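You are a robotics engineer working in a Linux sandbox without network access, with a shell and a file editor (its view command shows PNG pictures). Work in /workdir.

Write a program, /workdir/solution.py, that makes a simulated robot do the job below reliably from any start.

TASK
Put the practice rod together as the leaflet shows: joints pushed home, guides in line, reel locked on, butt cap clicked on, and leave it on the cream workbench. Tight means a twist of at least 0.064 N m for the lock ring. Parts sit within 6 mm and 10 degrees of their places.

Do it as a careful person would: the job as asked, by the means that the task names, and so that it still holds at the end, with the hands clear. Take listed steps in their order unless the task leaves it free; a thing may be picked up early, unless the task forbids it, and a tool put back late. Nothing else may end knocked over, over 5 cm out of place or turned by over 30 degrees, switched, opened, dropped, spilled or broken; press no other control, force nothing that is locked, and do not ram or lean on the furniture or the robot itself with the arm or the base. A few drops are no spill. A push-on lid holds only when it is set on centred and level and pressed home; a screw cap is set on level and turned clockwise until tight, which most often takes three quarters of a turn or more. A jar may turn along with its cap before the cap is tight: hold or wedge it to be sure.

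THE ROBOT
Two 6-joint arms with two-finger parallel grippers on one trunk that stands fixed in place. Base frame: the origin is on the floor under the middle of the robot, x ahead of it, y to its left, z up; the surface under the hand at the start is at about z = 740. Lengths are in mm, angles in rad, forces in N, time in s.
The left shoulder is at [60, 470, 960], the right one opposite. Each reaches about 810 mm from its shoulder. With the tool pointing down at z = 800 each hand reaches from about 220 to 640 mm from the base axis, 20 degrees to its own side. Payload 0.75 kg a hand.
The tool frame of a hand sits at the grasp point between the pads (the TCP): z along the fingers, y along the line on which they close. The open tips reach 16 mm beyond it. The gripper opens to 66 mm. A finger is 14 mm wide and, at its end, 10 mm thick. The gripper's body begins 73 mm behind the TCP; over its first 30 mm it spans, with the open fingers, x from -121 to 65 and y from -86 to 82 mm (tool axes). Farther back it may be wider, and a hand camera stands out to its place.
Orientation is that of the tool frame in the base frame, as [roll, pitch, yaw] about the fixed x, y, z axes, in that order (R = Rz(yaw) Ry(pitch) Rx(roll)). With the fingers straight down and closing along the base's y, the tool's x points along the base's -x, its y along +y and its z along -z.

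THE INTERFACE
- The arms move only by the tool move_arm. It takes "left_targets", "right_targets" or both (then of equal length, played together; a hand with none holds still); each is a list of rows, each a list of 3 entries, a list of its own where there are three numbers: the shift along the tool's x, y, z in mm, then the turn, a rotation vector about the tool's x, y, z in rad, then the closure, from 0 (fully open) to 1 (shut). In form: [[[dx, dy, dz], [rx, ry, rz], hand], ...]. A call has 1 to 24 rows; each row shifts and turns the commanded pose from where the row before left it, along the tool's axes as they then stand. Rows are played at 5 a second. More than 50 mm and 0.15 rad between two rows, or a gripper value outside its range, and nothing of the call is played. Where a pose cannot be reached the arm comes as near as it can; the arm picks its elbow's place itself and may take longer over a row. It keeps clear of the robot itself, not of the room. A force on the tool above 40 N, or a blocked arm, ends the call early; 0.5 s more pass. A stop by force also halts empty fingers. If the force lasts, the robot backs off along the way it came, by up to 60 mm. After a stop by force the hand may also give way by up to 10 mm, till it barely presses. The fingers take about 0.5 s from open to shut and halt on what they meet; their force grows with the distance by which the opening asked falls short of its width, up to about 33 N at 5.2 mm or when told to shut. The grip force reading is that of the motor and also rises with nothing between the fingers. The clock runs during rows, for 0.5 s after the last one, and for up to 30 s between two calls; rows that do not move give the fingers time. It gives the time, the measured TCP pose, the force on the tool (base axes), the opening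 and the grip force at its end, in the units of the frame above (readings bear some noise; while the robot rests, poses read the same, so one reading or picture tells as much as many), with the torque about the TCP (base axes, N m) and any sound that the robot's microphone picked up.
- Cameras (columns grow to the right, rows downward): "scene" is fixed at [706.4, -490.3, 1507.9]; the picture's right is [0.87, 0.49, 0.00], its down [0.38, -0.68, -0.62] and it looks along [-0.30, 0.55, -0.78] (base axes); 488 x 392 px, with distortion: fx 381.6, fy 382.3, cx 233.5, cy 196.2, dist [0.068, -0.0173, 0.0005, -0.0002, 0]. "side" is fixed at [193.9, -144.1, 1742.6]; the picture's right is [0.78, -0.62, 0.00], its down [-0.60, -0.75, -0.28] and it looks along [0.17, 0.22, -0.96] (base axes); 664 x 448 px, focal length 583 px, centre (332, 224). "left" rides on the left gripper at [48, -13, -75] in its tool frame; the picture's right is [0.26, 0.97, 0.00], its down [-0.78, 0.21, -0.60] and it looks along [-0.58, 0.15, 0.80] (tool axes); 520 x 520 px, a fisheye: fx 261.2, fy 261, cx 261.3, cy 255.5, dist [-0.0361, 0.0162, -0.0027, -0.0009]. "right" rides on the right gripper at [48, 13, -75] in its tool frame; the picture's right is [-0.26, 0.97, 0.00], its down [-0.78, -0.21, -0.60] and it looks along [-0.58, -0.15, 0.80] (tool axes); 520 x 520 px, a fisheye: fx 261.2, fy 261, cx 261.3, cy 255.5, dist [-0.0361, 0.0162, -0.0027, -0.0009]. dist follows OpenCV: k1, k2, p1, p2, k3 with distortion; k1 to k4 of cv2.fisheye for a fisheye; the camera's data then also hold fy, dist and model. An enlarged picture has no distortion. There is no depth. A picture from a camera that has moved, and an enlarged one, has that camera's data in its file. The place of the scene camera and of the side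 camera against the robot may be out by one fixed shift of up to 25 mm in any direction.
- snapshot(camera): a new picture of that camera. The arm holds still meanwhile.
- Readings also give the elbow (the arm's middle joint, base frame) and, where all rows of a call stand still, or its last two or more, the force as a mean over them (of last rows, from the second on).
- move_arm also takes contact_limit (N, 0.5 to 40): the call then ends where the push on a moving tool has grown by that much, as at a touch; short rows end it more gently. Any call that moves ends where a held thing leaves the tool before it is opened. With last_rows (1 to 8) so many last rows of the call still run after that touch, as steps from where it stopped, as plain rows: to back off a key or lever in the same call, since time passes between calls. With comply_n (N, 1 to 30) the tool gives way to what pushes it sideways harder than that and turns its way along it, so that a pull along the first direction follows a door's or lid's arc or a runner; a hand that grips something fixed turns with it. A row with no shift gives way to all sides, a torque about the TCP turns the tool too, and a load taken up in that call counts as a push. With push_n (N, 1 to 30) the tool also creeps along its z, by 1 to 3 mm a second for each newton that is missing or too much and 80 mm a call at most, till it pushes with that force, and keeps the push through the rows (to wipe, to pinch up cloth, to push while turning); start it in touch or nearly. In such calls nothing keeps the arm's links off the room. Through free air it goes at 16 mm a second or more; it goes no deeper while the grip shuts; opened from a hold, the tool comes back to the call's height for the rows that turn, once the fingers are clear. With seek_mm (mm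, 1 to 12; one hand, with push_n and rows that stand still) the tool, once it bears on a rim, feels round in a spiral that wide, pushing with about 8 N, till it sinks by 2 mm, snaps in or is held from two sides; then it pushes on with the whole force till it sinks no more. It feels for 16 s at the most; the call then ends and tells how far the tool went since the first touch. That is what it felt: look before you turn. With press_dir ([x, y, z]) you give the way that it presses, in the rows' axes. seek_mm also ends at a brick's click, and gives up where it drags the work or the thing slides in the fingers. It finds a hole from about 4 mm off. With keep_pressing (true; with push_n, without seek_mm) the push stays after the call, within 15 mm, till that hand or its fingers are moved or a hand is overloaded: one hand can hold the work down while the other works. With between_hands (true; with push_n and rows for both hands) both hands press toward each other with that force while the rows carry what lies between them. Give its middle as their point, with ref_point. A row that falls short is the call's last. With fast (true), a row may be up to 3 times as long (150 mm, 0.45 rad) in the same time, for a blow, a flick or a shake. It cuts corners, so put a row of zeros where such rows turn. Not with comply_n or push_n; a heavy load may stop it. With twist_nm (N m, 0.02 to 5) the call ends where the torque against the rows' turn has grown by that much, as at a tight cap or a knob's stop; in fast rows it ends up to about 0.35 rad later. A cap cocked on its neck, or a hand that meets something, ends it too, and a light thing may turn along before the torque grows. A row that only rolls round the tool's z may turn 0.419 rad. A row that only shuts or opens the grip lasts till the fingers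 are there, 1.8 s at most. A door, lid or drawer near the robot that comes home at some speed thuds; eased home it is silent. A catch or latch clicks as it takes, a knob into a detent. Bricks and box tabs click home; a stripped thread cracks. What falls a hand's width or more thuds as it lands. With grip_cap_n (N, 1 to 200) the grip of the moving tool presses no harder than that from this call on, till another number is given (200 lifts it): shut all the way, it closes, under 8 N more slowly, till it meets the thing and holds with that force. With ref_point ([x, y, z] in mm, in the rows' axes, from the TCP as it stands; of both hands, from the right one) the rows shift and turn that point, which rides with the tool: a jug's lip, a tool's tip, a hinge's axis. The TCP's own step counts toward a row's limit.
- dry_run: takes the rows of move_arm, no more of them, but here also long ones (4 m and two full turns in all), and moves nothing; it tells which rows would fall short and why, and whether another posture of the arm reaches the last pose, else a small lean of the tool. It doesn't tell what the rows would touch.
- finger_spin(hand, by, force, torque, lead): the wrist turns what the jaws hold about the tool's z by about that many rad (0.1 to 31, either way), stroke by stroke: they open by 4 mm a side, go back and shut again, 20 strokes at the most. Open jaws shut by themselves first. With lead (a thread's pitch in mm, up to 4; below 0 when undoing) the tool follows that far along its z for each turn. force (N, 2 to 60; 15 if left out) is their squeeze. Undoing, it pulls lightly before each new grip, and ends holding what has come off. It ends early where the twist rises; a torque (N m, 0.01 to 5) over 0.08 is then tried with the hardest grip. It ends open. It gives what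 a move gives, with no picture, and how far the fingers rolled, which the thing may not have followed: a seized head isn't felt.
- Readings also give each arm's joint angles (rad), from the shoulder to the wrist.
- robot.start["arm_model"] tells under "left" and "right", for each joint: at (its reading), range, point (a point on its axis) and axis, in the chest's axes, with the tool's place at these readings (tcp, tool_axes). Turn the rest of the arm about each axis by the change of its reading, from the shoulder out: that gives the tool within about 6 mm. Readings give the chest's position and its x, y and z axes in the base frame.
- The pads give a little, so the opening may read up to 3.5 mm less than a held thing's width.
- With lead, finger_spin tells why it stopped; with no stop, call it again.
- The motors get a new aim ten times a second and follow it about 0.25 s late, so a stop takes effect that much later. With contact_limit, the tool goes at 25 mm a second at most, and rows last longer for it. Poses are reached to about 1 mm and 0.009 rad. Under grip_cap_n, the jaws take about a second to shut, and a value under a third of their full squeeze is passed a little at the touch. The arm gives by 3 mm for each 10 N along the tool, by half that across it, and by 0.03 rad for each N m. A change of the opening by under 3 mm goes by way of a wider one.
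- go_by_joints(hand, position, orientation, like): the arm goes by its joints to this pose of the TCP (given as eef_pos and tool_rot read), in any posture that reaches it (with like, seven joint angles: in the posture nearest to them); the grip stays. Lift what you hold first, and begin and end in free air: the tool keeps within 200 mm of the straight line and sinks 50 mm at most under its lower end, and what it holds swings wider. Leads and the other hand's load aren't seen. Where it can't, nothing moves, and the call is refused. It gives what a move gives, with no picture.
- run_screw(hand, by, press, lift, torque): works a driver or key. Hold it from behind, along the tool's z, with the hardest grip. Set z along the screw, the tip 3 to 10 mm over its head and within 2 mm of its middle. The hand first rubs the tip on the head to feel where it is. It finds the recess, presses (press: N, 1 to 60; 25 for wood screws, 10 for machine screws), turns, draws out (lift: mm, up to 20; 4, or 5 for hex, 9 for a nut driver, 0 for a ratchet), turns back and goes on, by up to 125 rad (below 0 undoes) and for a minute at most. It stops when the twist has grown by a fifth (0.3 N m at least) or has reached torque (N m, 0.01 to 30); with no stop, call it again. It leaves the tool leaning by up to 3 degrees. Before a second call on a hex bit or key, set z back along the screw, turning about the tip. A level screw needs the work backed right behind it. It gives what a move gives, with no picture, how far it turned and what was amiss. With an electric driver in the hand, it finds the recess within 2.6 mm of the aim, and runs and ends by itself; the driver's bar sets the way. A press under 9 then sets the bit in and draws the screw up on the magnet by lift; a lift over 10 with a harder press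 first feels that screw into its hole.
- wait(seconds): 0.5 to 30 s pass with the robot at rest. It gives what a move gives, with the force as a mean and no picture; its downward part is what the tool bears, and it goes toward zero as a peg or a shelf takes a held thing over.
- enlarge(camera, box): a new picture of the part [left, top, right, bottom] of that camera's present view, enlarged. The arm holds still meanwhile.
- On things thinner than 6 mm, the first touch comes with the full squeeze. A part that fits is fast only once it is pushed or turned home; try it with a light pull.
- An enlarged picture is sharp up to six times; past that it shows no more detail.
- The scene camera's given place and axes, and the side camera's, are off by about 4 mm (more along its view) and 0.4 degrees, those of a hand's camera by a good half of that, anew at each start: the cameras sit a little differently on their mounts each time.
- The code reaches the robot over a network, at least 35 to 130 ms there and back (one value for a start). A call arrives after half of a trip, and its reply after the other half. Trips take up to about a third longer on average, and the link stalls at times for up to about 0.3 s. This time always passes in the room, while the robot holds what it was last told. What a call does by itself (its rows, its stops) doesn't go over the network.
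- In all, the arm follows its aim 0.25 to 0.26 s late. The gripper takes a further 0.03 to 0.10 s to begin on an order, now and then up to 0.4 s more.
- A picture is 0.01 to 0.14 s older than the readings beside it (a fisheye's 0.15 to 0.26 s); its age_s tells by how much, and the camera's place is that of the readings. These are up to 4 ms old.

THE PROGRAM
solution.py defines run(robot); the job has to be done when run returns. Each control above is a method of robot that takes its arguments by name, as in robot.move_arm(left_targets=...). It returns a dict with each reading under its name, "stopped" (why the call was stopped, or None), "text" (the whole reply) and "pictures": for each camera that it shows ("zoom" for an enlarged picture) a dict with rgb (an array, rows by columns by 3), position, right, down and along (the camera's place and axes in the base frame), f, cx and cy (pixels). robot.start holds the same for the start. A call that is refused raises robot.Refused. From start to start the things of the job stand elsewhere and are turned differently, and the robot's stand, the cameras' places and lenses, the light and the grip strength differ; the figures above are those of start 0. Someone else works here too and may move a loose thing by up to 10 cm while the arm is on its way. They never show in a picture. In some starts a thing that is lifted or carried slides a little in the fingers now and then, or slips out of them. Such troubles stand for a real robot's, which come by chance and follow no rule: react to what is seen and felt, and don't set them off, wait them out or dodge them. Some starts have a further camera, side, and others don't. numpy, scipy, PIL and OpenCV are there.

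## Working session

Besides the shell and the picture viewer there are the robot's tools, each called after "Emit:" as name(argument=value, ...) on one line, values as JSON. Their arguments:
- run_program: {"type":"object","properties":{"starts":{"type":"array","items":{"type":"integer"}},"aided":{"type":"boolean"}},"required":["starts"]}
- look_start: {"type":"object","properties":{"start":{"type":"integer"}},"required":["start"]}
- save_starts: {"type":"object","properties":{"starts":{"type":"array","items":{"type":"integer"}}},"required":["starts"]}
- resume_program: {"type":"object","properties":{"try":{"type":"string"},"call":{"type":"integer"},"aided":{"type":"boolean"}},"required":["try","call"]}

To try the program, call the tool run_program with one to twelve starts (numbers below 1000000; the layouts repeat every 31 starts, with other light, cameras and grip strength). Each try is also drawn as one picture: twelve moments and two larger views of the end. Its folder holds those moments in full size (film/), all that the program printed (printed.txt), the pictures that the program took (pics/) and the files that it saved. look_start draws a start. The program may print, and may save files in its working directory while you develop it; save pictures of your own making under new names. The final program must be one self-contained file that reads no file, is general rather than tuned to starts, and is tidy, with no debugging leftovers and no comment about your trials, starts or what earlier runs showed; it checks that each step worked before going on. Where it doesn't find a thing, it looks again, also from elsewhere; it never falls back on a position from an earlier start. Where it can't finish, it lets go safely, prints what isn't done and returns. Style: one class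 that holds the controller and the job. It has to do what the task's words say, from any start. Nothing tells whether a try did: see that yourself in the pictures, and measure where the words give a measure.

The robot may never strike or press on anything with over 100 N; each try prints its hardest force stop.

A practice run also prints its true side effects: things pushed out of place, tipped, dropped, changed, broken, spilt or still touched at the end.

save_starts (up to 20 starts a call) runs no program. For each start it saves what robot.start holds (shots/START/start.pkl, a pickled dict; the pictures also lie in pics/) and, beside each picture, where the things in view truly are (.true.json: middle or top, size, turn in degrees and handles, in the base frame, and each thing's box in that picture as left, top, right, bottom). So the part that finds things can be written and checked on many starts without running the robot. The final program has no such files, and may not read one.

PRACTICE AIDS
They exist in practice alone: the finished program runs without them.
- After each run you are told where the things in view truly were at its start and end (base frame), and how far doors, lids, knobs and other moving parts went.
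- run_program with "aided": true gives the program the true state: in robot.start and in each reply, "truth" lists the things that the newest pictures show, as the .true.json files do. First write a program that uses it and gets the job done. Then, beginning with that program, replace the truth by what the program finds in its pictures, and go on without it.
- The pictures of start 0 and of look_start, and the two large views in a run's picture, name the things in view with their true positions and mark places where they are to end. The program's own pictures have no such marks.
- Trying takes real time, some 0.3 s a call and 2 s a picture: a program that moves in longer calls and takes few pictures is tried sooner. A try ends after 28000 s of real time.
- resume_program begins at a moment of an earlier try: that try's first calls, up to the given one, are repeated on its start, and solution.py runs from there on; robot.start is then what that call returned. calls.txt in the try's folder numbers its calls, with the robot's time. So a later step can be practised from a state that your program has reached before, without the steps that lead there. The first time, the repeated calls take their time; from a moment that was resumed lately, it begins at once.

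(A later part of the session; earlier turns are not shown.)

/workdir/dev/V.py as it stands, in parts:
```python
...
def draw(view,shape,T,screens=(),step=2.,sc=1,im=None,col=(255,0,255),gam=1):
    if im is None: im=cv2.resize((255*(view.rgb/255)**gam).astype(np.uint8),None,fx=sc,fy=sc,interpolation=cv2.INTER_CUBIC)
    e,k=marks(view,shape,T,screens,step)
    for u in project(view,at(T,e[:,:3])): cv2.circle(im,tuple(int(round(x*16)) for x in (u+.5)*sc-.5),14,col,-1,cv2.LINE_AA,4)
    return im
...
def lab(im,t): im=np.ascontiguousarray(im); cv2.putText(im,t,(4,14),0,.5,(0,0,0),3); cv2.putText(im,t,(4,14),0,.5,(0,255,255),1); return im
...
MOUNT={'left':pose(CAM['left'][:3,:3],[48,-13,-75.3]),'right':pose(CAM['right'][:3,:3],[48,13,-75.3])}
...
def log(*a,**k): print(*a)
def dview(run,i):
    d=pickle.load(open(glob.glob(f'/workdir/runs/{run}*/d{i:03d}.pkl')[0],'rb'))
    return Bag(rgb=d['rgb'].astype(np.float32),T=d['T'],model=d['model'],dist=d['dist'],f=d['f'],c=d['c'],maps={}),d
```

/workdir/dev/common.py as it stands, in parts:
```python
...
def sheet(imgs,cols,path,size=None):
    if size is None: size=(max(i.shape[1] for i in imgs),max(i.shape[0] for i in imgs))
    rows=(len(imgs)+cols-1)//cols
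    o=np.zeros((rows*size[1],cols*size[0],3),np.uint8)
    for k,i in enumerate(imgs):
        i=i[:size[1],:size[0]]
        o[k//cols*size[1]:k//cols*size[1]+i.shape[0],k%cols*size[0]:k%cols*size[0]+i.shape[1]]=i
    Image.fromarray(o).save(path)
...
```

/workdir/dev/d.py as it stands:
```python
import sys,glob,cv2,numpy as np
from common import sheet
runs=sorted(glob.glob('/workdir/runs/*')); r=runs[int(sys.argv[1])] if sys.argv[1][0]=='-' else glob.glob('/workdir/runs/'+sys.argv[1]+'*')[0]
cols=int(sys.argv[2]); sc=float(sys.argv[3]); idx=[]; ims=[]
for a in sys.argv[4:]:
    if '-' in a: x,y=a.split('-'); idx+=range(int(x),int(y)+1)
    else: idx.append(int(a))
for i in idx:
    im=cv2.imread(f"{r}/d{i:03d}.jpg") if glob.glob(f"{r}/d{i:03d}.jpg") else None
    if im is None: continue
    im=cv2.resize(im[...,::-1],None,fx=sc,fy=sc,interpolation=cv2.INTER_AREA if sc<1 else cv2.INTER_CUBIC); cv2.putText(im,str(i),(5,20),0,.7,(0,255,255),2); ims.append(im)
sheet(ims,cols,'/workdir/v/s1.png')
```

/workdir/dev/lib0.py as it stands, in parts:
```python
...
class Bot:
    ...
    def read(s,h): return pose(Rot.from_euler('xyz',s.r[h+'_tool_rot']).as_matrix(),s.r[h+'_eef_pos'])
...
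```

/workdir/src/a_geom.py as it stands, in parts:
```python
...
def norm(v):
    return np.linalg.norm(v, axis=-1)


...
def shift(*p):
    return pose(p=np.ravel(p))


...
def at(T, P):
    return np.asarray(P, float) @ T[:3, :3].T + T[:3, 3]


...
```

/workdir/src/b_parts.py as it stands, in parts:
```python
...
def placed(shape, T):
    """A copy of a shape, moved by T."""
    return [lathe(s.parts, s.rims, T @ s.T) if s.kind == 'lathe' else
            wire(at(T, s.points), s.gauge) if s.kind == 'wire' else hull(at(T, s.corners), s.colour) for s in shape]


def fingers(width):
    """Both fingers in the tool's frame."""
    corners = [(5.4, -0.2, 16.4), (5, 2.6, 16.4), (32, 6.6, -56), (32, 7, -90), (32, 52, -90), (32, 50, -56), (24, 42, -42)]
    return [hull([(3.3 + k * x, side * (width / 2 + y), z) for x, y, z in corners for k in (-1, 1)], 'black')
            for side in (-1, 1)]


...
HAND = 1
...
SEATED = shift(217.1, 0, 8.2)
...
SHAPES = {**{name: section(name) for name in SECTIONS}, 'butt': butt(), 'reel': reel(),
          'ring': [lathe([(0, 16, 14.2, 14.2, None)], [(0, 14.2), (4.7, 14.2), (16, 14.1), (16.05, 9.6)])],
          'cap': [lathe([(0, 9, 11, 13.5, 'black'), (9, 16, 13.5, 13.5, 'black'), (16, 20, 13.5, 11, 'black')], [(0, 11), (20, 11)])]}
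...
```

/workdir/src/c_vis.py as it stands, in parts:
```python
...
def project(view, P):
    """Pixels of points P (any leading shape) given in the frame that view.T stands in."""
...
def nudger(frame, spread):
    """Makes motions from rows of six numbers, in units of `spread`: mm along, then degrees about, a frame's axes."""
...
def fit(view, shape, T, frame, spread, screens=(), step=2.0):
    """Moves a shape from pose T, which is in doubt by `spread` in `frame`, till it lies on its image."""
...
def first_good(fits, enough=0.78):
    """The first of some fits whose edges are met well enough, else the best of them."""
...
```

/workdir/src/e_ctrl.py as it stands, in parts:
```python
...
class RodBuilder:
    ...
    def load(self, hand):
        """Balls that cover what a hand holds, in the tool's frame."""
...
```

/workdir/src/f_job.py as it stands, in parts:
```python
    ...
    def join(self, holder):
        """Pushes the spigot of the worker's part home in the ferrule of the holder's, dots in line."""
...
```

View /workdir/v/s1.png

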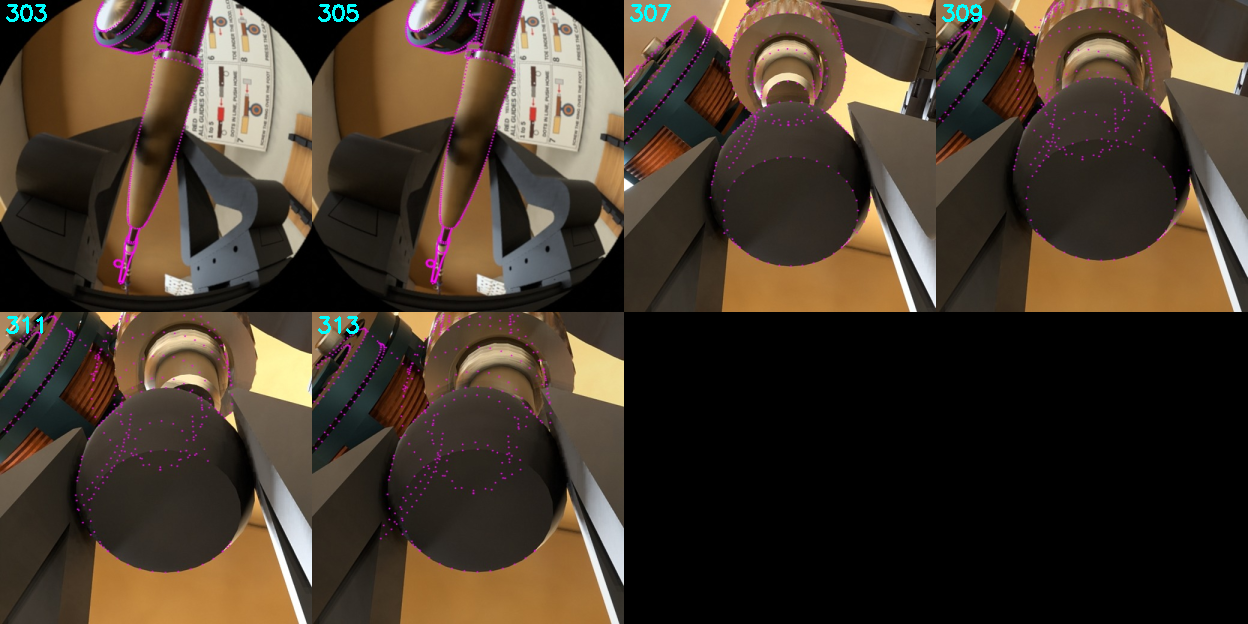

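```bash
cd /workdir; cat dev/V.py dev/common.py; for r in runs/03[179]_*; do n=$(grep -c "  end " $r/log.txt); [ $n -gt 0 ] && echo $r $n $(grep -c "  ring" $r/log.txt); done
```

```text
import sys,pickle,glob,json,time
from PIL import Image
for f in ('a_geom','b_parts','c_vis','d_arm'): exec(open(f'/workdir/src/{f}.py').read())
np.set_printoptions(precision=2,suppress=True,linewidth=200)
from common import load,truth,sheet,pic,CAM
def draw(view,shape,T,screens=(),step=2.,sc=1,im=None,col=(255,0,255),gam=1):
    if im is None: im=cv2.resize((255*(view.rgb/255)**gam).astype(np.uint8),None,fx=sc,fy=sc,interpolation=cv2.INTER_CUBIC)
    e,k=marks(view,shape,T,screens,step)
    for u in project(view,at(T,e[:,:3])): cv2.circle(im,tuple(int(round(x*16)) for x in (u+.5)*sc-.5),14,col,-1,cv2.LINE_AA,4)
    return im
def crop(im,view,shape,T,sc=1,m=20):
    e,k=marks(view,shape,T,(),2.); u=project(view,at(T,e[:,:3]))*sc
    a=np.maximum(u.min(0)-m,0).astype(int); b=(u.max(0)+m).astype(int); return im[a[1]:b[1],a[0]:b[0]]
def lab(im,t): im=np.ascontiguousarray(im); cv2.putText(im,t,(4,14),0,.5,(0,0,0),3); cv2.putText(im,t,(4,14),0,.5,(0,255,255),1); return im
import lib0
MOUNT={'left':pose(CAM['left'][:3,:3],[48,-13,-75.3]),'right':pose(CAM['right'][:3,:3],[48,13,-75.3])}
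def calib(pics,h,w=66.):
    r=fit([make_view(p,MOUNT[h]) for p in pics],finger_outline(w),np.eye(4),shift(MOUNT[h][:3,3]),(2.5,1.8,2.8,.2,.2,.2))
    return inv(r.T)@MOUNT[h],r
# rest frame -> section pose
SLOT={'yellow':(-68,1,'R'),'blue':(-34,1,'D'),'red':(0,1,'L'),'white':(34,-1,'L'),'green':(68,-1,'R')}
def slot(n):
    v,d,g=SLOT[n]; x=X*d; left=np.cross(Z,-x); z={'L':left,'R':-left,'D':-Z}[g]
    return pose(axes_xz(x,z),[-100*d,v,0])
def moved(shape,T):
    out=[]
    for s in shape:
        if s.kind=='lathe': out.append(lathe(s.parts,s.rims,T@s.T))
        elif s.kind=='wire': out.append(wire(at(T,s.points),s.gauge))
    return out
def restT(t): return pose(rot(Z*np.radians(t['yaw'])),[*t['centre'][:2],764])
def log(*a,**k): print(*a)
def dview(run,i):
    d=pickle.load(open(glob.glob(f'/workdir/runs/{run}*/d{i:03d}.pkl')[0],'rb'))
    return Bag(rgb=d['rgb'].astype(np.float32),T=d['T'],model=d['model'],dist=d['dist'],f=d['f'],c=d['c'],maps={}),d
import pickle, json, numpy as np, cv2
from PIL import Image
def load(s): return pickle.load(open(f'/workdir/shots/{s}/start.pkl','rb'))
def truth(s):
    import glob
    d={}
    for f in glob.glob(f'/workdir/shots/{s}/pics/*.true.json'):
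        for t in json.load(open(f))['things']: d[t['name']]=t
    return d
def sheet(imgs,cols,path,size=None):
    if size is None: size=(max(i.shape[1] for i in imgs),max(i.shape[0] for i in imgs))
    rows=(len(imgs)+cols-1)//cols
    o=np.zeros((rows*size[1],cols*size[0],3),np.uint8)
    for k,i in enumerate(imgs):
        i=i[:size[1],:size[0]]
        o[k//cols*size[1]:k//cols*size[1]+i.shape[0],k%cols*size[0]:k%cols*size[0]+i.shape[1]]=i
    Image.fromarray(o).save(path)
import glob
from lib0 import *
def pic(run,i):
    f=glob.glob(f'/workdir/runs/{run}*/pics/{i:03d}_*.png')[0]
    p=json.load(open(f[:-4]+'.json')); p['rgb']=np.array(Image.open(f).convert('RGB')); return p
def ortho(ps,c,u,v,ur,vr,s):
    U,V=np.meshgrid(np.arange(ur[0],ur[1],1/s),np.arange(vr[1],vr[0],-1/s))
    P=c+U[...,None]*u+V[...,None]*v; out=np.zeros(U.shape+(3,),np.uint8); best=np.zeros(U.shape)
    for p in ps:
        q=proj(p,P.reshape(-1,3)).reshape(U.shape+(2,)).astype(np.float32); H,W=p['rgb'].shape[:2]
        m=np.minimum(np.minimum(q[...,0],W-q[...,0]),np.minimum(q[...,1],H-q[...,1]))
        im=cv2.remap(p['rgb'],q[...,0],q[...,1],cv2.INTER_CUBIC); k=m>best; out[k]=im[k]; best[k]=m[k]
    return out
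def ticks(im,ur,vr,s,d=10):
    im=im.copy()
    for a in range(int(np.ceil(ur[0]/d))*d,int(ur[1]),d):
        x=int(round((a-ur[0])*s)); cv2.line(im,(x,0),(x,8),(255,0,255),1); cv2.putText(im,str(a),(x-10,20),0,.4,(255,0,255),1)
    for a in range(int(np.ceil(vr[0]/d))*d,int(vr[1]),d):
        y=int(round((vr[1]-a)*s)); cv2.line(im,(0,y),(8,y),(255,0,255),1); cv2.putText(im,str(a),(10,y+4),0,.4,(255,0,255),1)
    return im
CAM={'left':pose(rv([-0.5441,-0.4184,1.2642]),[47.6,-12.7,-74.0]),'right':pose(rv([-0.4489,-0.582,1.7593]),[47.8,12.3,-76.6])}
def rays(p,uv):
    uv=np.atleast_2d(uv).astype(float); x=(uv-[p['cx'],p['cy']])/[p['f'],p.get('fy',p['f'])]
    if p.get('model')=='fisheye':
        d=np.linalg.norm(x,axis=1); t=d.copy(); k=p['dist']
        for i in range(8): t=d/(1+k[0]*t**2+k[1]*t**4+k[2]*t**6+k[3]*t**8)
        return np.column_stack([x/d[:,None]*np.sin(t)[:,None],np.cos(t)])
    return np.column_stack([x,np.ones(len(x))])
runs/031_start5 23 0
runs/037_start25 5 10
runs/037_start8 6 10
runs/039_start11 13 16
runs/039_start4 9 3
runs/039_start5 10 28
runs/039_start8 13 18
```

```bash
cd /workdir/dev; cat > t31.py <<'E'
exec(open('V.py').read()); HAND=1
import re
def samples(run):
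    L=open(f'/workdir/runs/{run}/log.txt').read().split('\n'); out=[]
    for f in sorted(glob.glob(f'/workdir/runs/{run}/d*.pkl')):
        d=pickle.load(open(f,'rb'))
        if d['tag']==() and d['more'] : out.append(int(f[-7:-4]))
    return out
def ends(run):
    L=open(f'/workdir/runs/{run}/log.txt').read().split('\n'); out=[]; last=0; name='ring'; k=0
    for l in L:
        m=re.search(r'\[(\d+)\] ',l[:14])
        if m: last=int(m.group(1))
        if 'capup' in l: name='cap'
        if ' relate ' in l: last+= 1 if l.count(',')==1 else 2; pend=last
        if '   end ' in l: out.append((pend,name))
    return out
if __name__=='__main__':
  ims=[]; rng=np.random.default_rng(0)
  for run in sys.argv[2:]:
    for i,name in ends(run):
        if name!=sys.argv[1]: continue
        v,d=dview(run,i); T0=d['more'][0]; Tp=d['fitT']
        tool=v.T@inv(MOUNT['right'])
        ring=placed(SHAPES['ring'],shift(244.5,0,0))*(name=='cap'); reel=placed(SHAPES['reel'],SEATED)
        scr=[(tool,fingers(d['width']['right'])),(Tp,SHAPES[name])]
        res={}
        for tag,sh,sc in (('A',SHAPES['butt']+reel+ring,scr),('B',SHAPES['butt'][:1]+ring,scr+[(T0,reel)])):
            R=[]
            for k in range(5):
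                fr=T0@shift(270,0,0); T=nudger(fr,(1.5,1.5,1.5,.5,.5,.5))(rng.standard_normal((1,6)))[0]@T0
                f=first_good(fit(v,sh,T,fr,np.array([1,1,1,.4,.4,.4])*w,sc,1.2) for w in (1.5,3))
                R.append((f.edges,at(inv(T0)@f.T,270*X)-270*X,f.T))
            P=np.array([r[1] for r in R]); res[tag]=(np.median([r[0] for r in R]),np.median(P,0),P.std(0),max(R,key=lambda r:r[0])[2])
        print(run[:3]+run[9:],i,*['%s %.2f %s sd %s'%(t,r[0],r[1].round(1),r[2].round(1)) for t,r in res.items()],flush=True)
        ims.append(lab(cv2.resize(draw(v,SHAPES['butt'][:1]+ring,res['B'][3],scr,1.2),None,fx=.5,fy=.5,interpolation=cv2.INTER_AREA),f'{run[9:]} {i}'))
  sheet(ims,5,'/workdir/v/s1.png')
E
OMP_NUM_THREADS=1 python3 t31.py cap 039_start5 039_start8 039_start11
```

```text
0395 238 A 0.92 [-0.2  0.  -0. ] sd [0.2 0.  0. ] B 0.91 [-1.  -0.1  0.2] sd [0.3 0.  0.1]
0395 239 A 0.80 [ 0.2  0.2 -0.1] sd [0.1 0.  0. ] B 0.80 [-2.3 -0.3  0.3] sd [0.9 0.1 0.3]
0395 240 A 0.83 [ 0.   0.2 -0.1] sd [0.3 0.1 0. ] B 0.85 [-1.9 -0.3  0.3] sd [0.3 0.1 0.1]
0395 241 A 0.86 [-0.   0.1 -0.2] sd [0.1 0.  0. ] B 0.81 [-1.2 -0.5 -0.1] sd [0.4 0.2 0.3]
0398 307 A 0.96 [-0.2  0.1 -0.1] sd [0. 0. 0.] B 0.96 [-0.5  0.  -0. ] sd [0.1 0.  0. ]
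0398 308 A 0.94 [-0.8  0.2 -1.5] sd [1.1 0.2 0.4] B 0.93 [-0.6  0.2 -1.5] sd [0.6 0.2 0.1]
0398 309 A 0.69 [-0.5 -0.9  3.1] sd [1.4 0.6 1.1] B 0.91 [ 0.6  0.7 -5.1] sd [0.5 2.1 3.5]
0398 310 A 0.72 [ 1.4 -0.4  0.7] sd [1.4 0.2 0.1] B 0.90 [-0.   1.  -6.8] sd [1.5 1.3 3.3]
0398 311 A 0.78 [ 2.5 -0.   0.8] sd [1.4 0.3 0.4] B 0.72 [-0.1 -1.6  0.7] sd [2.6 2.1 4.3]
0398 312 A 0.79 [ 0.7  0.2 -0.1] sd [0.3 0.1 0.1] B 0.90 [-3.2  1.7 -7.9] sd [1.6 1.8 4.1]
0398 313 A 0.72 [ 0.7 -0.8  1.4] sd [0.5 0.3 0.4] B 0.64 [ 2.3 -2.9  1. ] sd [3.3 1.  0.7]
03911 219 A 0.79 [-0.8  0.1 -0.1] sd [0.2 0.1 0.2] B 0.87 [-0.7  0.2  0.5] sd [0.1 0.  0. ]
03911 220 A 0.85 [-1.5 -0.1  0.1] sd [0.2 0.1 0.1] B 0.86 [-1.8 -0.2  0.1] sd [0.1 0.1 0. ]
03911 221 A 0.91 [ 0.9  0.6 -0.2] sd [0.5 0.1 0.1] B 0.90 [ 0.6  0.4 -0.1] sd [0.3 0.1 0. ]
03911 222 A 0.93 [ 1.5 -0.9  0.6] sd [0.7 0.4 0.3] B 0.92 [ 1.2 -1.   0.7] sd [0.3 0.1 0.1]
```

View /workdir/v/s1.png

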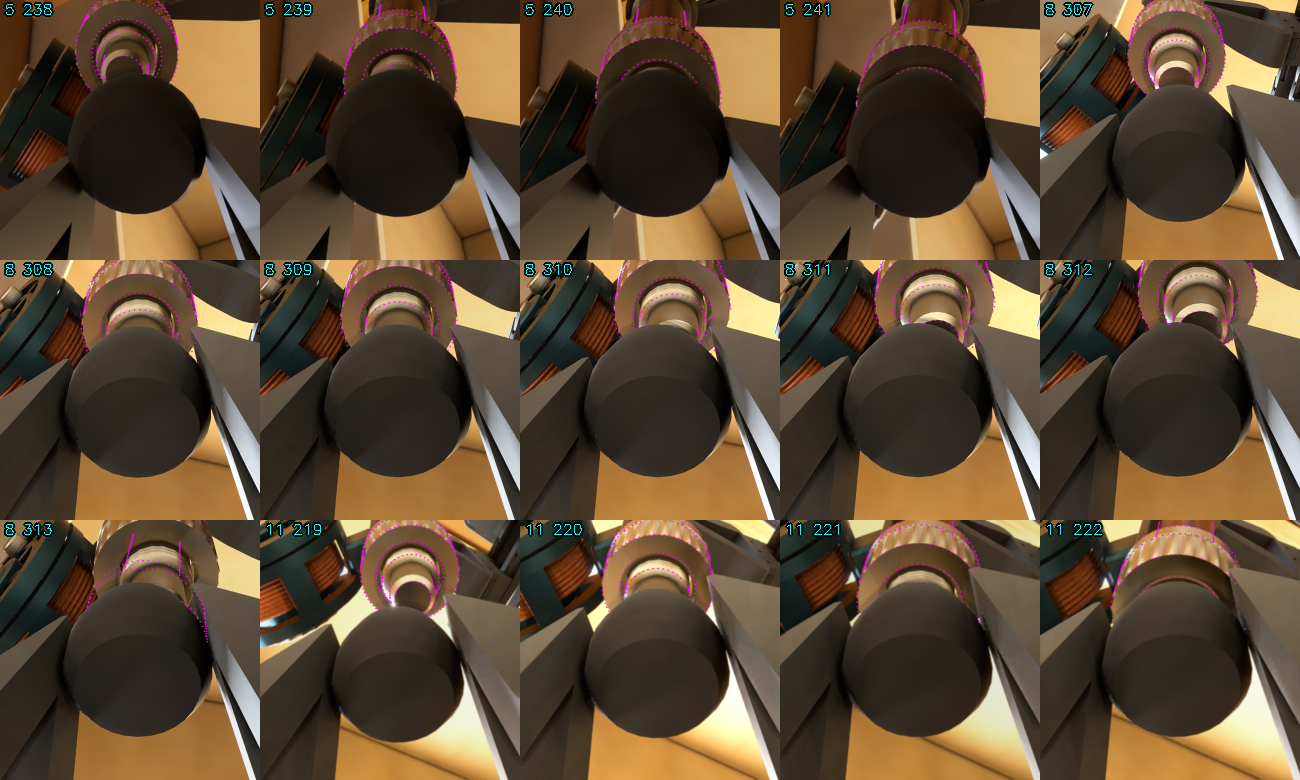

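```bash
cd /workdir; for r in runs/039_start{4,5,8,11} runs/037_start{8,25}; do echo == $r; grep "   reel\|BLOCKED\|CKPT reelon" $r/log.txt | sed 's/.*reel \[.*\] toe//; s/.*REEL BLOCKED/ BLOCKED\n/; s/.*CKPT.*//' | tr -d '\n' | sed 's/BLOCKED/BLOCKED\n/g' | sed -E 's/([0-9]\.[0-9])[0-9]/\1/g; s/  +/ /g' | rev | cut -c1-150 | rev; echo; done
```

```text
== runs/039_start4

== runs/039_start5

== runs/039_start8

== runs/039_start11

== runs/037_start8

== runs/037_start25
bash: rev: command not found
bash: rev: command not found
bash: rev: command not found
bash: rev: command not found
bash: rev: command not found
bash: rev: command not found
bash: rev: command not found
bash: rev: command not found
bash: rev: command not found
bash: rev: command not found
bash: rev: command not found
bash: rev: command not found
```

```bash
cd /workdir/dev; OMP_NUM_THREADS=1 python3 t31.py ring 039_start4 039_start5 039_start11 | cut -c1-110
```

```text
0394 164 A 0.88 [ 3.3 -1.  -2.1] sd [1.5 0.4 0.9] B 0.47 [-0.5 -0.  -3.6] sd [3.3 0.8 1. ]
0394 165 A 0.79 [ 4.2 -1.7  0.2] sd [2.  0.9 0.7] B 0.84 [ 3.3 -1.3  0.1] sd [0.8 0.3 0.1]
0394 166 A 0.80 [ 1.6 -0.4  0.1] sd [3.3 1.1 1.1] B 0.88 [ 2.1 -0.7  0. ] sd [0.7 0.2 0.2]
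0394 167 A 0.80 [ 1.8 -0.4  0.1] sd [0.7 0.1 0.2] B 0.89 [ 1.2 -0.5 -0.3] sd [4.5 1.5 0.5]
0394 168 A 0.82 [ 1.7 -0.5 -0. ] sd [3.8 2.  0.9] B 0.90 [ 3.1 -0.6 -0.1] sd [1.5 0.6 0.1]
0394 169 A 0.90 [-6.4  1.4 -1.7] sd [2.6 0.8 0.5] B 0.85 [ 2.1 -0.4 -0.6] sd [0.9 1.  0.3]
0394 170 A 0.75 [-1.2  0.2  0.1] sd [2.1 0.8 1.6] B 0.41 [-2.9  0.1 -3.4] sd [2.1 1.3 1.2]
0394 171 A 0.56 [-0.7  0.9 -1.2] sd [1.5 1.3 1.1] B 0.51 [-6.4  3.3 -1.4] sd [3.6 1.6 1.5]
0394 172 A 0.65 [-4.2 -0.4  0.8] sd [3.3 0.5 0.2] B 0.64 [-7.9  2.3  1. ] sd [2.1 1.6 0.7]
0395 183 A 0.85 [ 0.  0. -0.] sd [0. 0. 0.] B 0.90 [ 2.  -0.6 -0.3] sd [0.2 0.  0. ]
0395 184 A 0.85 [-0.4  0.1  0.2] sd [0. 0. 0.] B 0.90 [ 1.8 -0.4 -0.5] sd [0.4 0.1 0.1]
0395 185 A 0.88 [-0.3  0.1  0.1] sd [0.1 0.  0. ] B 0.89 [ 1.6 -0.4 -0.5] sd [0.4 0.1 0.1]
0395 186 A 0.86 [ 0. -0. -0.] sd [0. 0. 0.] B 0.87 [0.3 0.1 0.2] sd [0.5 0.2 0.2]
0395 187 A 0.80 [-0.1  0.   0. ] sd [0.1 0.2 0.3] B 0.79 [-0.2  0.   0. ] sd [0.1 0.  0. ]
0395 188 A 0.87 [-0.2  0.1  0.1] sd [0.1 0.  0. ] B 0.88 [-0.1  0.   0. ] sd [1.2 0.  0. ]
03911 182 A 0.79 [-0.1  0.   0. ] sd [0.1 0.  0. ] B 0.91 [ 2.7 -0.9 -0.1] sd [2.1 0.6 0.2]
03911 183 A 0.83 [ 0.4 -0.1  0. ] sd [0.3 0.1 0.1] B 0.95 [ 1.6 -0.5 -0.4] sd [0.1 0.1 0. ]
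03911 184 A 0.83 [ 0.1 -0.  -0. ] sd [0.2 0.1 0. ] B 0.93 [ 1.6 -0.5 -0.3] sd [0.2 0.1 0. ]
03911 185 A 0.81 [ 0.1 -0.  -0. ] sd [0.3 0.1 0.1] B 0.91 [ 1.5 -0.4 -0.4] sd [0.4 0.1 0.1]
03911 186 A 0.84 [ 0.2 -0.1 -0.1] sd [0.1 0.  0. ] B 0.91 [ 1.4 -0.4 -0.3] sd [0.3 0.1 0.1]
03911 187 A 0.81 [ 0.2 -0.1 -0.1] sd [0.1 0.  0. ] B 0.89 [ 1.5 -0.4 -0.4] sd [0.6 0.2 0.1]
03911 188 A 0.84 [-0.3  0.7 -0.1] sd [0.2 0.2 0.1] B 0.88 [ 1.8 -0.1 -0.2] sd [0.7 0.8 0.3]
03911 189 A 0.87 [-0.1  0.1  0. ] sd [0.1 0.  0. ] B 0.91 [ 0.1 -0.1  0.2] sd [1.6 0.7 0.2]
03911 190 A 0.88 [ 0.1 -0.  -0. ] sd [0.3 0.5 0.1] B 0.83 [ 0.4 -0.3 -0.2] sd [1.  0.8 0.5]
```

View /workdir/v/s1.png

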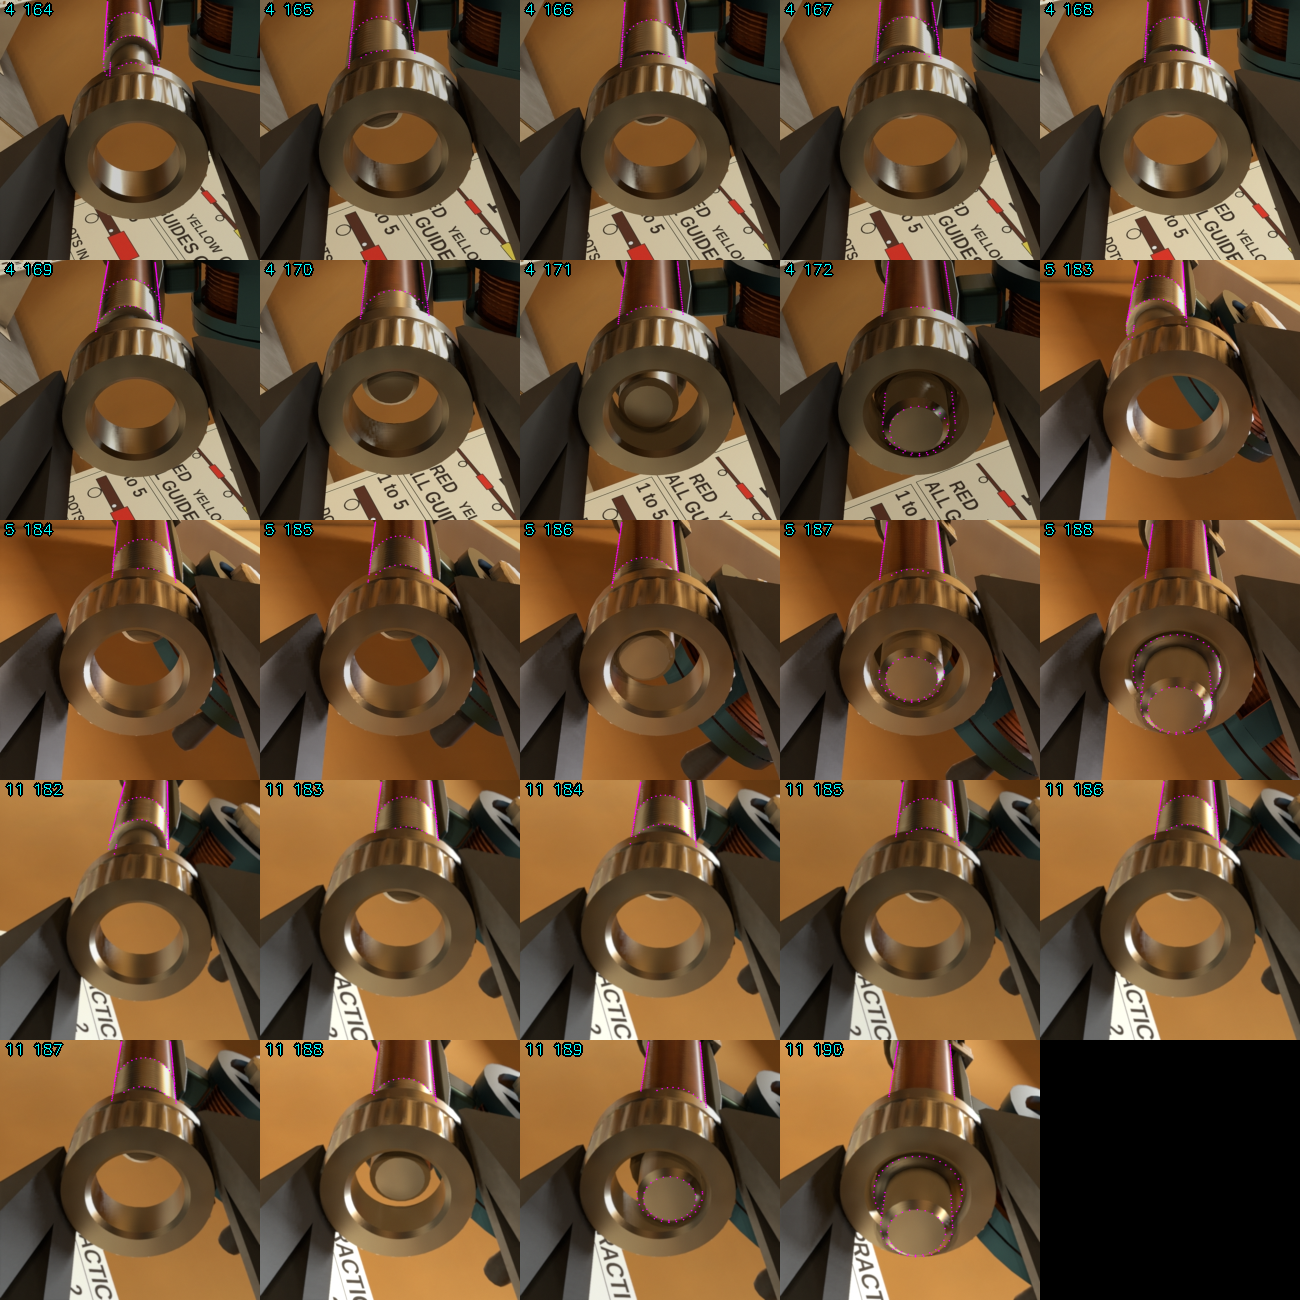

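```bash
cd /workdir; cat > dev/reel.py <<'E'
import sys,re,glob,numpy as np
for r in sys.argv[1:]:
    seq=[]; print('==',r[5:])
    for l in open(r+'/log.txt'):
        if '   reel' in l:
            v=[np.array(x.split(),float) for x in re.findall(r'\[([^\]]*)\]',l)]; seq.append(v)
        if 'BLOCKED' in l or 'CKPT reelon' in l:
            k=max(i for i,v in enumerate(seq) if v[1][0]>7.2)
            print(' B' if 'BLOCK' in l else ' ok','n',k,'aim toe',seq[k][1].round(1),'rot',seq[k][0][3:].round(1),'then',*[v[1].round(1) for v in seq[k+1:k+4]]); seq=[]
E
python3 dev/reel.py runs/039_start{4,5,8,11} runs/037_start{8,25} runs/031_start5
```

```text
== 039_start4
 ok n 2 aim toe [11.5  0.1  1.4] rot [ 0.8  0.2 -0.7] then [ 4.1  1.  -0. ] [2.3 0.6 0.1] [0.9 1.1 0.1]
== 039_start5
 B n 3 aim toe [9.4 0.9 1.9] rot [-0.3 -0.7  0.6] then [ 3.4 -1.3 -0.4] [ 3.  -1.9 -0.8] [ 3.  -2.1 -0.8]
 ok n 2 aim toe [8.3 1.  0.5] rot [-0.5  0.2 -0.4] then [ 3.2  0.8 -0.7] [-0.4  0.5 -0.5] [-0.9 -0.2 -0.6]
== 039_start8
 B n 2 aim toe [10.6  0.8  0.5] rot [ 0.   0.2 -0.2] then [ 4.1 -0.1  0.5] [ 4.  -0.2  0.5] [ 4.  -0.3  0.4]
 B n 2 aim toe [10.1  1.2  0.8] rot [-0.1  0.3 -0.2] then [4.2 0.1 0.4] [4.1 0.  0.4] [ 4.  -0.   0.3]
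 B n 2 aim toe [ 8.2 -0.1  1. ] rot [-0.4  0.2  0.2] then [ 4.2 -1.4  0.4] [ 4.2 -1.6  0.3] [ 4.1 -1.6  0.3]
 B n 2 aim toe [8.2 0.4 1.4] rot [-0.3  0.3  0.4] then [4.3 0.1 0.4] [ 4.2 -0.1  0.3] [ 4.2 -0.2  0.3]
 ok n 2 aim toe [7.8 2.8 0.7] rot [-0.2 -0.  -0.4] then [4.2 3.  0.2] [4.3 3.  0.2] [4.2 2.5 0.3]
== 039_start11
 B n 2 aim toe [10.8  0.6  1.3] rot [-0.2 -0.  -0.4] then [3.7 0.2 0.1] [ 3.2 -0.4 -0.2] [ 3.6 -0.3 -0. ]
 ok n 2 aim toe [9.5 0.8 0.7] rot [-0.3  0.9 -0.4] then [ 2.6  1.2 -0.7] [ 2.6  1.2 -0.6] [ 2.8  1.1 -0.5]
== 037_start8
 B n 2 aim toe [11.5  0.1  1. ] rot [ 0.  -0.1 -0.3] then [4.3 0.  0.3] [ 4.2 -0.1  0.4] [ 4.2 -0.3  0.3]
 ok n 2 aim toe [8.3 1.3 1.5] rot [-0.2  0.4 -0.5] then [3.6 0.9 0.4] [1.1 1.4 0.3] [0.2 1.3 0.6]
== 037_start25
 ok n 2 aim toe [11.1 -0.   0.8] rot [ 0.2 -0.2 -0.1] then [ 1.4 -0.6 -0.3] [ 0.2 -0.7 -0.2] [-0.  -0.7 -0.2]
== 031_start5
 B n 1 aim toe [10.7 -0.1  1.2] rot [ 0.4  0.1 -0.3] then [ 3.7 -0.3 -0.2] [ 3.9 -0.4 -0.1] [ 3.7 -0.8 -0.2]
 ok n 3 aim toe [8.1 1.2 0.5] rot [ 0.1  0.5 -1.7] then [ 1.6  1.1 -0.5] [ 0.9  1.  -0.6] [-0.3  1.3 -0.6]
```

```bash
cd /workdir; python3 dev/d.py 039_start22 4 0.6 18 19 25 26 >/dev/null; for r in runs/03[79]_*; do echo -n "$r "; grep -m1 -A0 "   dot" $r/log.txt | cut -c8-50; done
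```

```text
runs/037_start11     dot 0.71 0.78 -0.44 172.77
runs/037_start22     dot 1.16 1.00 -1.52 173.40
runs/037_start23 runs/037_start25     dot 1.03 0.99 -3.51 173.45
runs/037_start28     dot 0.63 0.93 -22.64 173.43
runs/037_start3     dot 1.15 1.00 -2.79 173.26
runs/037_start4 runs/037_start8     dot 0.89 0.96 -2.29 173.48
runs/039_start11     dot 0.89 0.81 -1.19 173.16
runs/039_start22     dot 0.51 0.71 -29.85 173.42
runs/039_start3     dot 1.13 1.00 -0.00 173.37
runs/039_start4     dot 1.13 0.95 -5.18 173.39
runs/039_start5     dot 1.07 0.87 -2.26 173.39
runs/039_start8     dot 1.03 0.95 -3.35 173.44
```

View /workdir/v/s1.png

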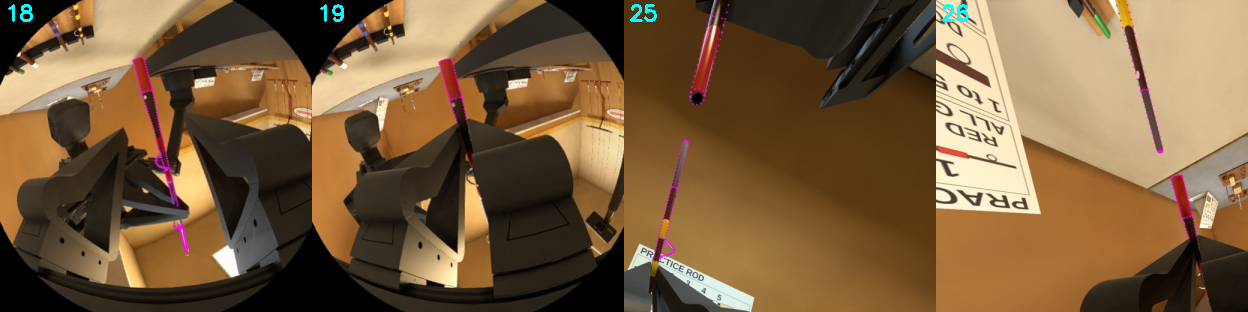

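```bash
cd /workdir/dev; cat > t32.py <<'E'
exec(open('V.py').read()); HAND=1
ims=[]
for run,ids in (('039_start22',(18,19,23,26)),('037_start28',(18,19,23,26))):
  for i in ids:
    v,d=dview(run,i); T=d['fitT']; u=project(v,at(T,173*X)); sc=v.f[0]/norm(at(T,173*X)-v.T[:3,3]); r=int(12*sc); x,y=u.astype(int)
    ims.append(lab(cv2.resize(np.pad(v.rgb,((80,80),(80,80),(0,0)))[y+80-r:y+80+r,x+80-r:x+80+r].astype(np.uint8),(250,250),interpolation=cv2.INTER_CUBIC),f'{run[4:]} {i} {d["tag"][1:]}'))
sheet(ims,4,'/workdir/v/s1.png')
E
python3 t32.py; grep -n "right_width\|right_grasp" ../runs/039_start22/calls.txt | head -3; sed -n 56,72p ../runs/039_start22/calls.txt | cut -c1-160
```

```text
56 129.1 s move_arm
57 131.1 s move_arm
58 131.2 s snapshot
59 133.0 s move_arm
60 138.4 s move_arm
61 139.6 s move_arm
62 139.7 s snapshot
63 141.7 s move_arm
64 141.8 s snapshot
65 143.6 s move_arm
66 145.2 s move_arm
67 146.6 s move_arm
68 148.0 s move_arm
69 148.1 s snapshot
70 150.4 s move_arm
71 154.9 s move_arm
72 154.9 s snapshot
```

View /workdir/v/s1.png

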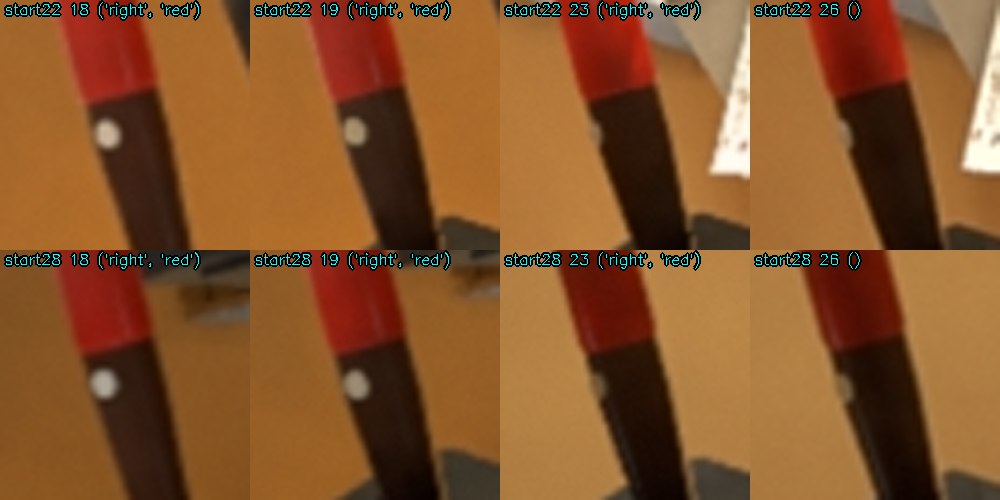

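```bash
cd /workdir; cat > dev/rolls.py <<'E'
import sys,re
for r in sys.argv[1:]:
    out=[]; arm=False; ds=[]; g=''
    L=open(r+'/log.txt').read().split('\n')
    held=[]
    for l in L:
        if 'held at' in l: held.append((float(l.split(' g ')[1].split()[0])%360,float(l.split()[-1]))); arm=True; ds=[]
        if '   dot' in l and arm: ds.append(float(l.split()[4]))
        if '   joint' in l and arm:
            arm=False; out.append('g%.0f w%.1f>%.1f %s'%(held[-2][0],held[-4][1] if len(held)>3 else 0,held[-2][1],','.join('%.0f'%d for d in ds)))
    print(r[5:].replace('_start','/'),' | '.join(out))
E
python3 dev/rolls.py runs/03[279]_*
```

```text
032/3 g207 w4.9>4.9 -3,-1 | g157 w5.1>5.1 -5,1 | g134 w5.6>5.6 -0,6 | g207 w6.6>6.6 -3,-1 | g191 w8.2>7.9 9,-3
032/8 g207 w4.4>4.4 -2,-2 | g157 w5.0>5.0 -2,1 | g135 w5.8>5.8 -1,2 | g207 w6.6>6.6 -3,1 | g192 w8.5>8.6 -3,0
037/11 g206 w3.7>3.7 -0,2 | g157 w4.9>4.9 0,-8
037/22 g205 w3.6>3.6 -2,-1 | g156 w5.3>5.3 -3,-1 | g135 w5.6>5.6 0,4 | g205 w7.3>7.4 -4,-1
037/23 
037/25 g208 w3.5>3.5 -4,-1 | g156 w4.5>4.4 3,-1 | g135 w5.3>5.3 2,8 | g204 w7.6>7.6 -6,-6 | g190 w7.4>7.3 5,0
037/28 g206 w3.5>3.4 -23,0
037/3 g205 w3.2>3.2 -3,1 | g155 w4.2>4.2 5,1 | g134 w5.4>5.4 1,4 | g206 w8.1>8.1 -4,0 | g190 w7.5>7.4 4,-1
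037/4 
037/8 g205 w3.3>3.3 -2,-34 | g156 w5.4>5.4 -1,-1 | g134 w5.5>5.6 2,0 | g206 w6.5>6.5 -3,-3 | g190 w7.1>7.0 5,-0
039/11 g206 w3.1>3.1 -1,5 | g156 w4.2>4.2 -2,-1 | g136 w5.4>5.4 -3,6 | g206 w6.5>6.1 -2,1 | g191 w7.3>7.3 9,1
039/22 g207 w3.5>3.3 -30,-1
039/3 g207 w3.3>3.0 -0,0 | g154 w4.2>4.2 5,2 | g135 w5.3>5.3 0,5 | g205 w6.6>6.7 -3,-2
039/4 g206 w3.3>3.2 -5,-2 | g156 w4.2>4.2 3,1 | g134 w4.8>4.8 3,7 | g209 w6.2>6.2 -1,-2 | g191 w7.6>7.6 3,2
039/5 g208 w3.3>3.3 -2,0 | g156 w4.3>4.3 1,3 | g134 w5.2>5.2 3,2 | g207 w6.1>6.1 -3,-4 | g188 w7.1>7.1 8,-3
039/8 g208 w3.3>3.3 -3,-4 | g156 w4.4>4.4 -1,2 | g133 w5.5>5.5 0,-2 | g208 w6.0>6.1 -7,-4 | g191 w7.5>7.4 6,-1
```

```bash
cd /workdir; grep -l "thud\|TROUBLE" runs/*/log.txt 2>/dev/null | tr '\n' ' '; echo; grep -B7 -A4 -m1 "thud" runs/032_start3/log.txt | cut -c1-170; grep -n "thud" -B1 -A1 runs/032_start3/texts.txt | cut -c1-250 | head; grep -B6 -m1 TROUBLE runs/039_start3/log.txt | cut -c1-130; grep -B2 -m1 thud runs/039_start3/texts.txt | cut -c1-300; ls runs | wc -l
```

```text
runs/020_start1/log.txt runs/020_start5/log.txt runs/032_start3/log.txt runs/039_start3/log.txt 
 473.5 [115] see right butt 0.89 0.78 277 [ 0.3   0.57 -0.22 -0.15  0.82 -0.02]
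 473.5     off [ -0.55   0.14 -20.7 ]
 475.5     before closing [1.65 2.14 3.6 ]
 479.8 [116] see right butt 0.92 0.50 223 [-0.32 -0.71  0.73  0.11 -2.68  1.48]
 479.8     held at [65.26 -1.43 -0.43] dir [-0.94  0.03 -0.35] g 89.41 w 17.20
 479.8  stage 6.87 [ 0.42  0.11  2.8   0.79 -0.21 -0.07  0.05] [-1.23  0.43  1.12 -1.73 -1.17  1.7 ] [0.61 0.84 1.27 2.1  1.44 0.77]
 479.8  travel left 2 [120.  47. 205. 141.]
 486.1  SOUND thud ['heard: thud']
 490.9 [117] see left white 0.81 0.15 73 [ 6.79  0.83  1.26 -3.21 -7.32 -1.01]
 490.9     held at [161.83  -0.19   9.42] dir [ 0.91 -0.04  0.41] g -169.03 w 7.90
 490.9  travel right 3 [191.  48.  24.  37.]
 498.7 [118] see right butt 0.90 0.27 232 [ 0.96 -0.01 -2.89  0.8   0.88 -0.63]
308-308 snapshot {'camera': 'right'} taken
309:309 move_arm {} clock: 486.1 | left joints allow a turn about the tool's z of: [2.443, -3.491] | heard: thud
310-310 move_arm {} clock: 490.9 | left joints allow a turn about the tool's z of: [1.222, -4.712]
--
416-416 move_arm {} clock: 648.3 | left joints allow a turn about the tool's z of: [4.014, -1.92]
417:417 move_arm {} clock: 649.9 | left joints allow a turn about the tool's z of: [4.014, -1.92] | heard: pop, thud, thud, thud, thud
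418-418 snapshot {'camera': 'left'} taken
419:419 move_arm {} clock: 656.2 | right joints allow a turn about the tool's z of: [3.84, -2.094] | heard: thud, thud
420-420 snapshot {'camera': 'right'} taken
 432.5  CKPT over_white 276
 432.5  travel right 3 [ 58. 106. 164.  23.]
 441.5 [104] see right butt 0.91 0.78 251 [-10.6    3.82  -0.73  -1.52  -0.01  -0.21]
 443.8 [105] see right butt 0.90 0.70 276 [ 0.25  0.5  -0.16 -0.16 -0.39  0.11]
 443.8     off [ -2.11  -0.27 -23.77]
 445.7     before closing [ 2.61 -2.63  5.23]
 450.1  TROUBLE right butt w 8.40 f 0.10
283 move_arm {} clock: 447.3 | right joints allow a turn about the tool's z of: [1.222, -4.887]
284 move_arm {} clock: 448.7 | right joints allow a turn about the tool's z of: [1.047, -4.887]
285 move_arm {} clock: 450.1 | right joints allow a turn about the tool's z of: [1.047, -4.887] | heard: thud
69
```

```bash
cd /workdir; grep -h "thud\|TROUBLE" runs/020_start[15]/log.txt | cut -c1-120 | head; grep -B4 -m1 "thud\|TROUBLE" runs/020_start1/log.txt | cut -c1-130;  grep -B4 -m1 "thud\|TROUBLE" runs/020_start5/log.txt | cut -c1-130; ls runs/039_start3 runs/039_start3/film | grep -v "^d[0-9]\|^ck" | tr '\n' ' '; python3 dev/d.py 039_start3 3 0.8 105 106 107 >/dev/null; for r in runs/03[279]_*; do echo -n "${r:5} $(tail -1 $r/calls.txt | cut -d' ' -f2), "; done
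```

```text
  91.5  TROUBLE left red w 2.60 f 20.90
  93.1  TROUBLE left red w 2.60 f 21.00
  99.3  TROUBLE left red w 2.60 f 21.10
 100.3  TROUBLE left red w 2.60 f 20.80
 104.0  TROUBLE left red w 2.60 f 21.30
 109.3  TROUBLE left red w 2.60 f 21.70
 111.3  TROUBLE left red w 2.60 f 20.90
 113.2  TROUBLE left red w 2.60 f 20.90
 114.9  TROUBLE left red w 2.60 f 21.00
 115.9  TROUBLE left red w 2.60 f 21.30
  81.0  travel left 2 [585.  85. 387.  42.]
  84.7 [13] see left red 0.94 0.60 265 [2.16 0.95 2.26 1.91 0.6  0.14]
  86.8 [14] see left red 0.90 0.65 265 [ 0.13 -1.11 -0.29 -0.52  0.17 -0.07]
  88.6     before closing [77.13  0.1  -0.45]
  91.5  TROUBLE left red w 2.60 f 20.90
 273.7  travel left 3 [ 45. 106. 136.  42.]
 281.8 [64] see left blue 0.91 0.62 238 [ 1.39  0.51  1.61 -0.85  0.7  -0.39]
 283.9 [65] see left blue 0.83 0.74 237 [-0.39  0.64 -1.69 -0.2   0.44  0.1 ]
 285.9     before closing [58.73  1.27  1.11]
 288.9  TROUBLE left blue w 5.70 f 0.20
runs/039_start3: cal.pkl calls.txt film film.png log.txt pics printed.txt solution.py texts.txt  runs/039_start3/film: 00_0s.png 01_28s.png 02_45s.png 03_75s.png 04_103s.png 05_133s.png 06_160s.png 07_200s.png 08_249s.png 09_312s.png 10_376s.png 11_452s.png 032_start3 765.5, 032_start8 714.5, 037_start11 288.1, 037_start22 440.7, 037_start23 102.7, 037_start25 701.0, 037_start28 164.2, 037_start3 567.9, 037_start4 103.1, 037_start8 705.1, 039_start11 880.7, 039_start22 161.7, 039_start3 451.9, 039_start4 660.0, 039_start5 929.0, 039_start8 925.8, 
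```

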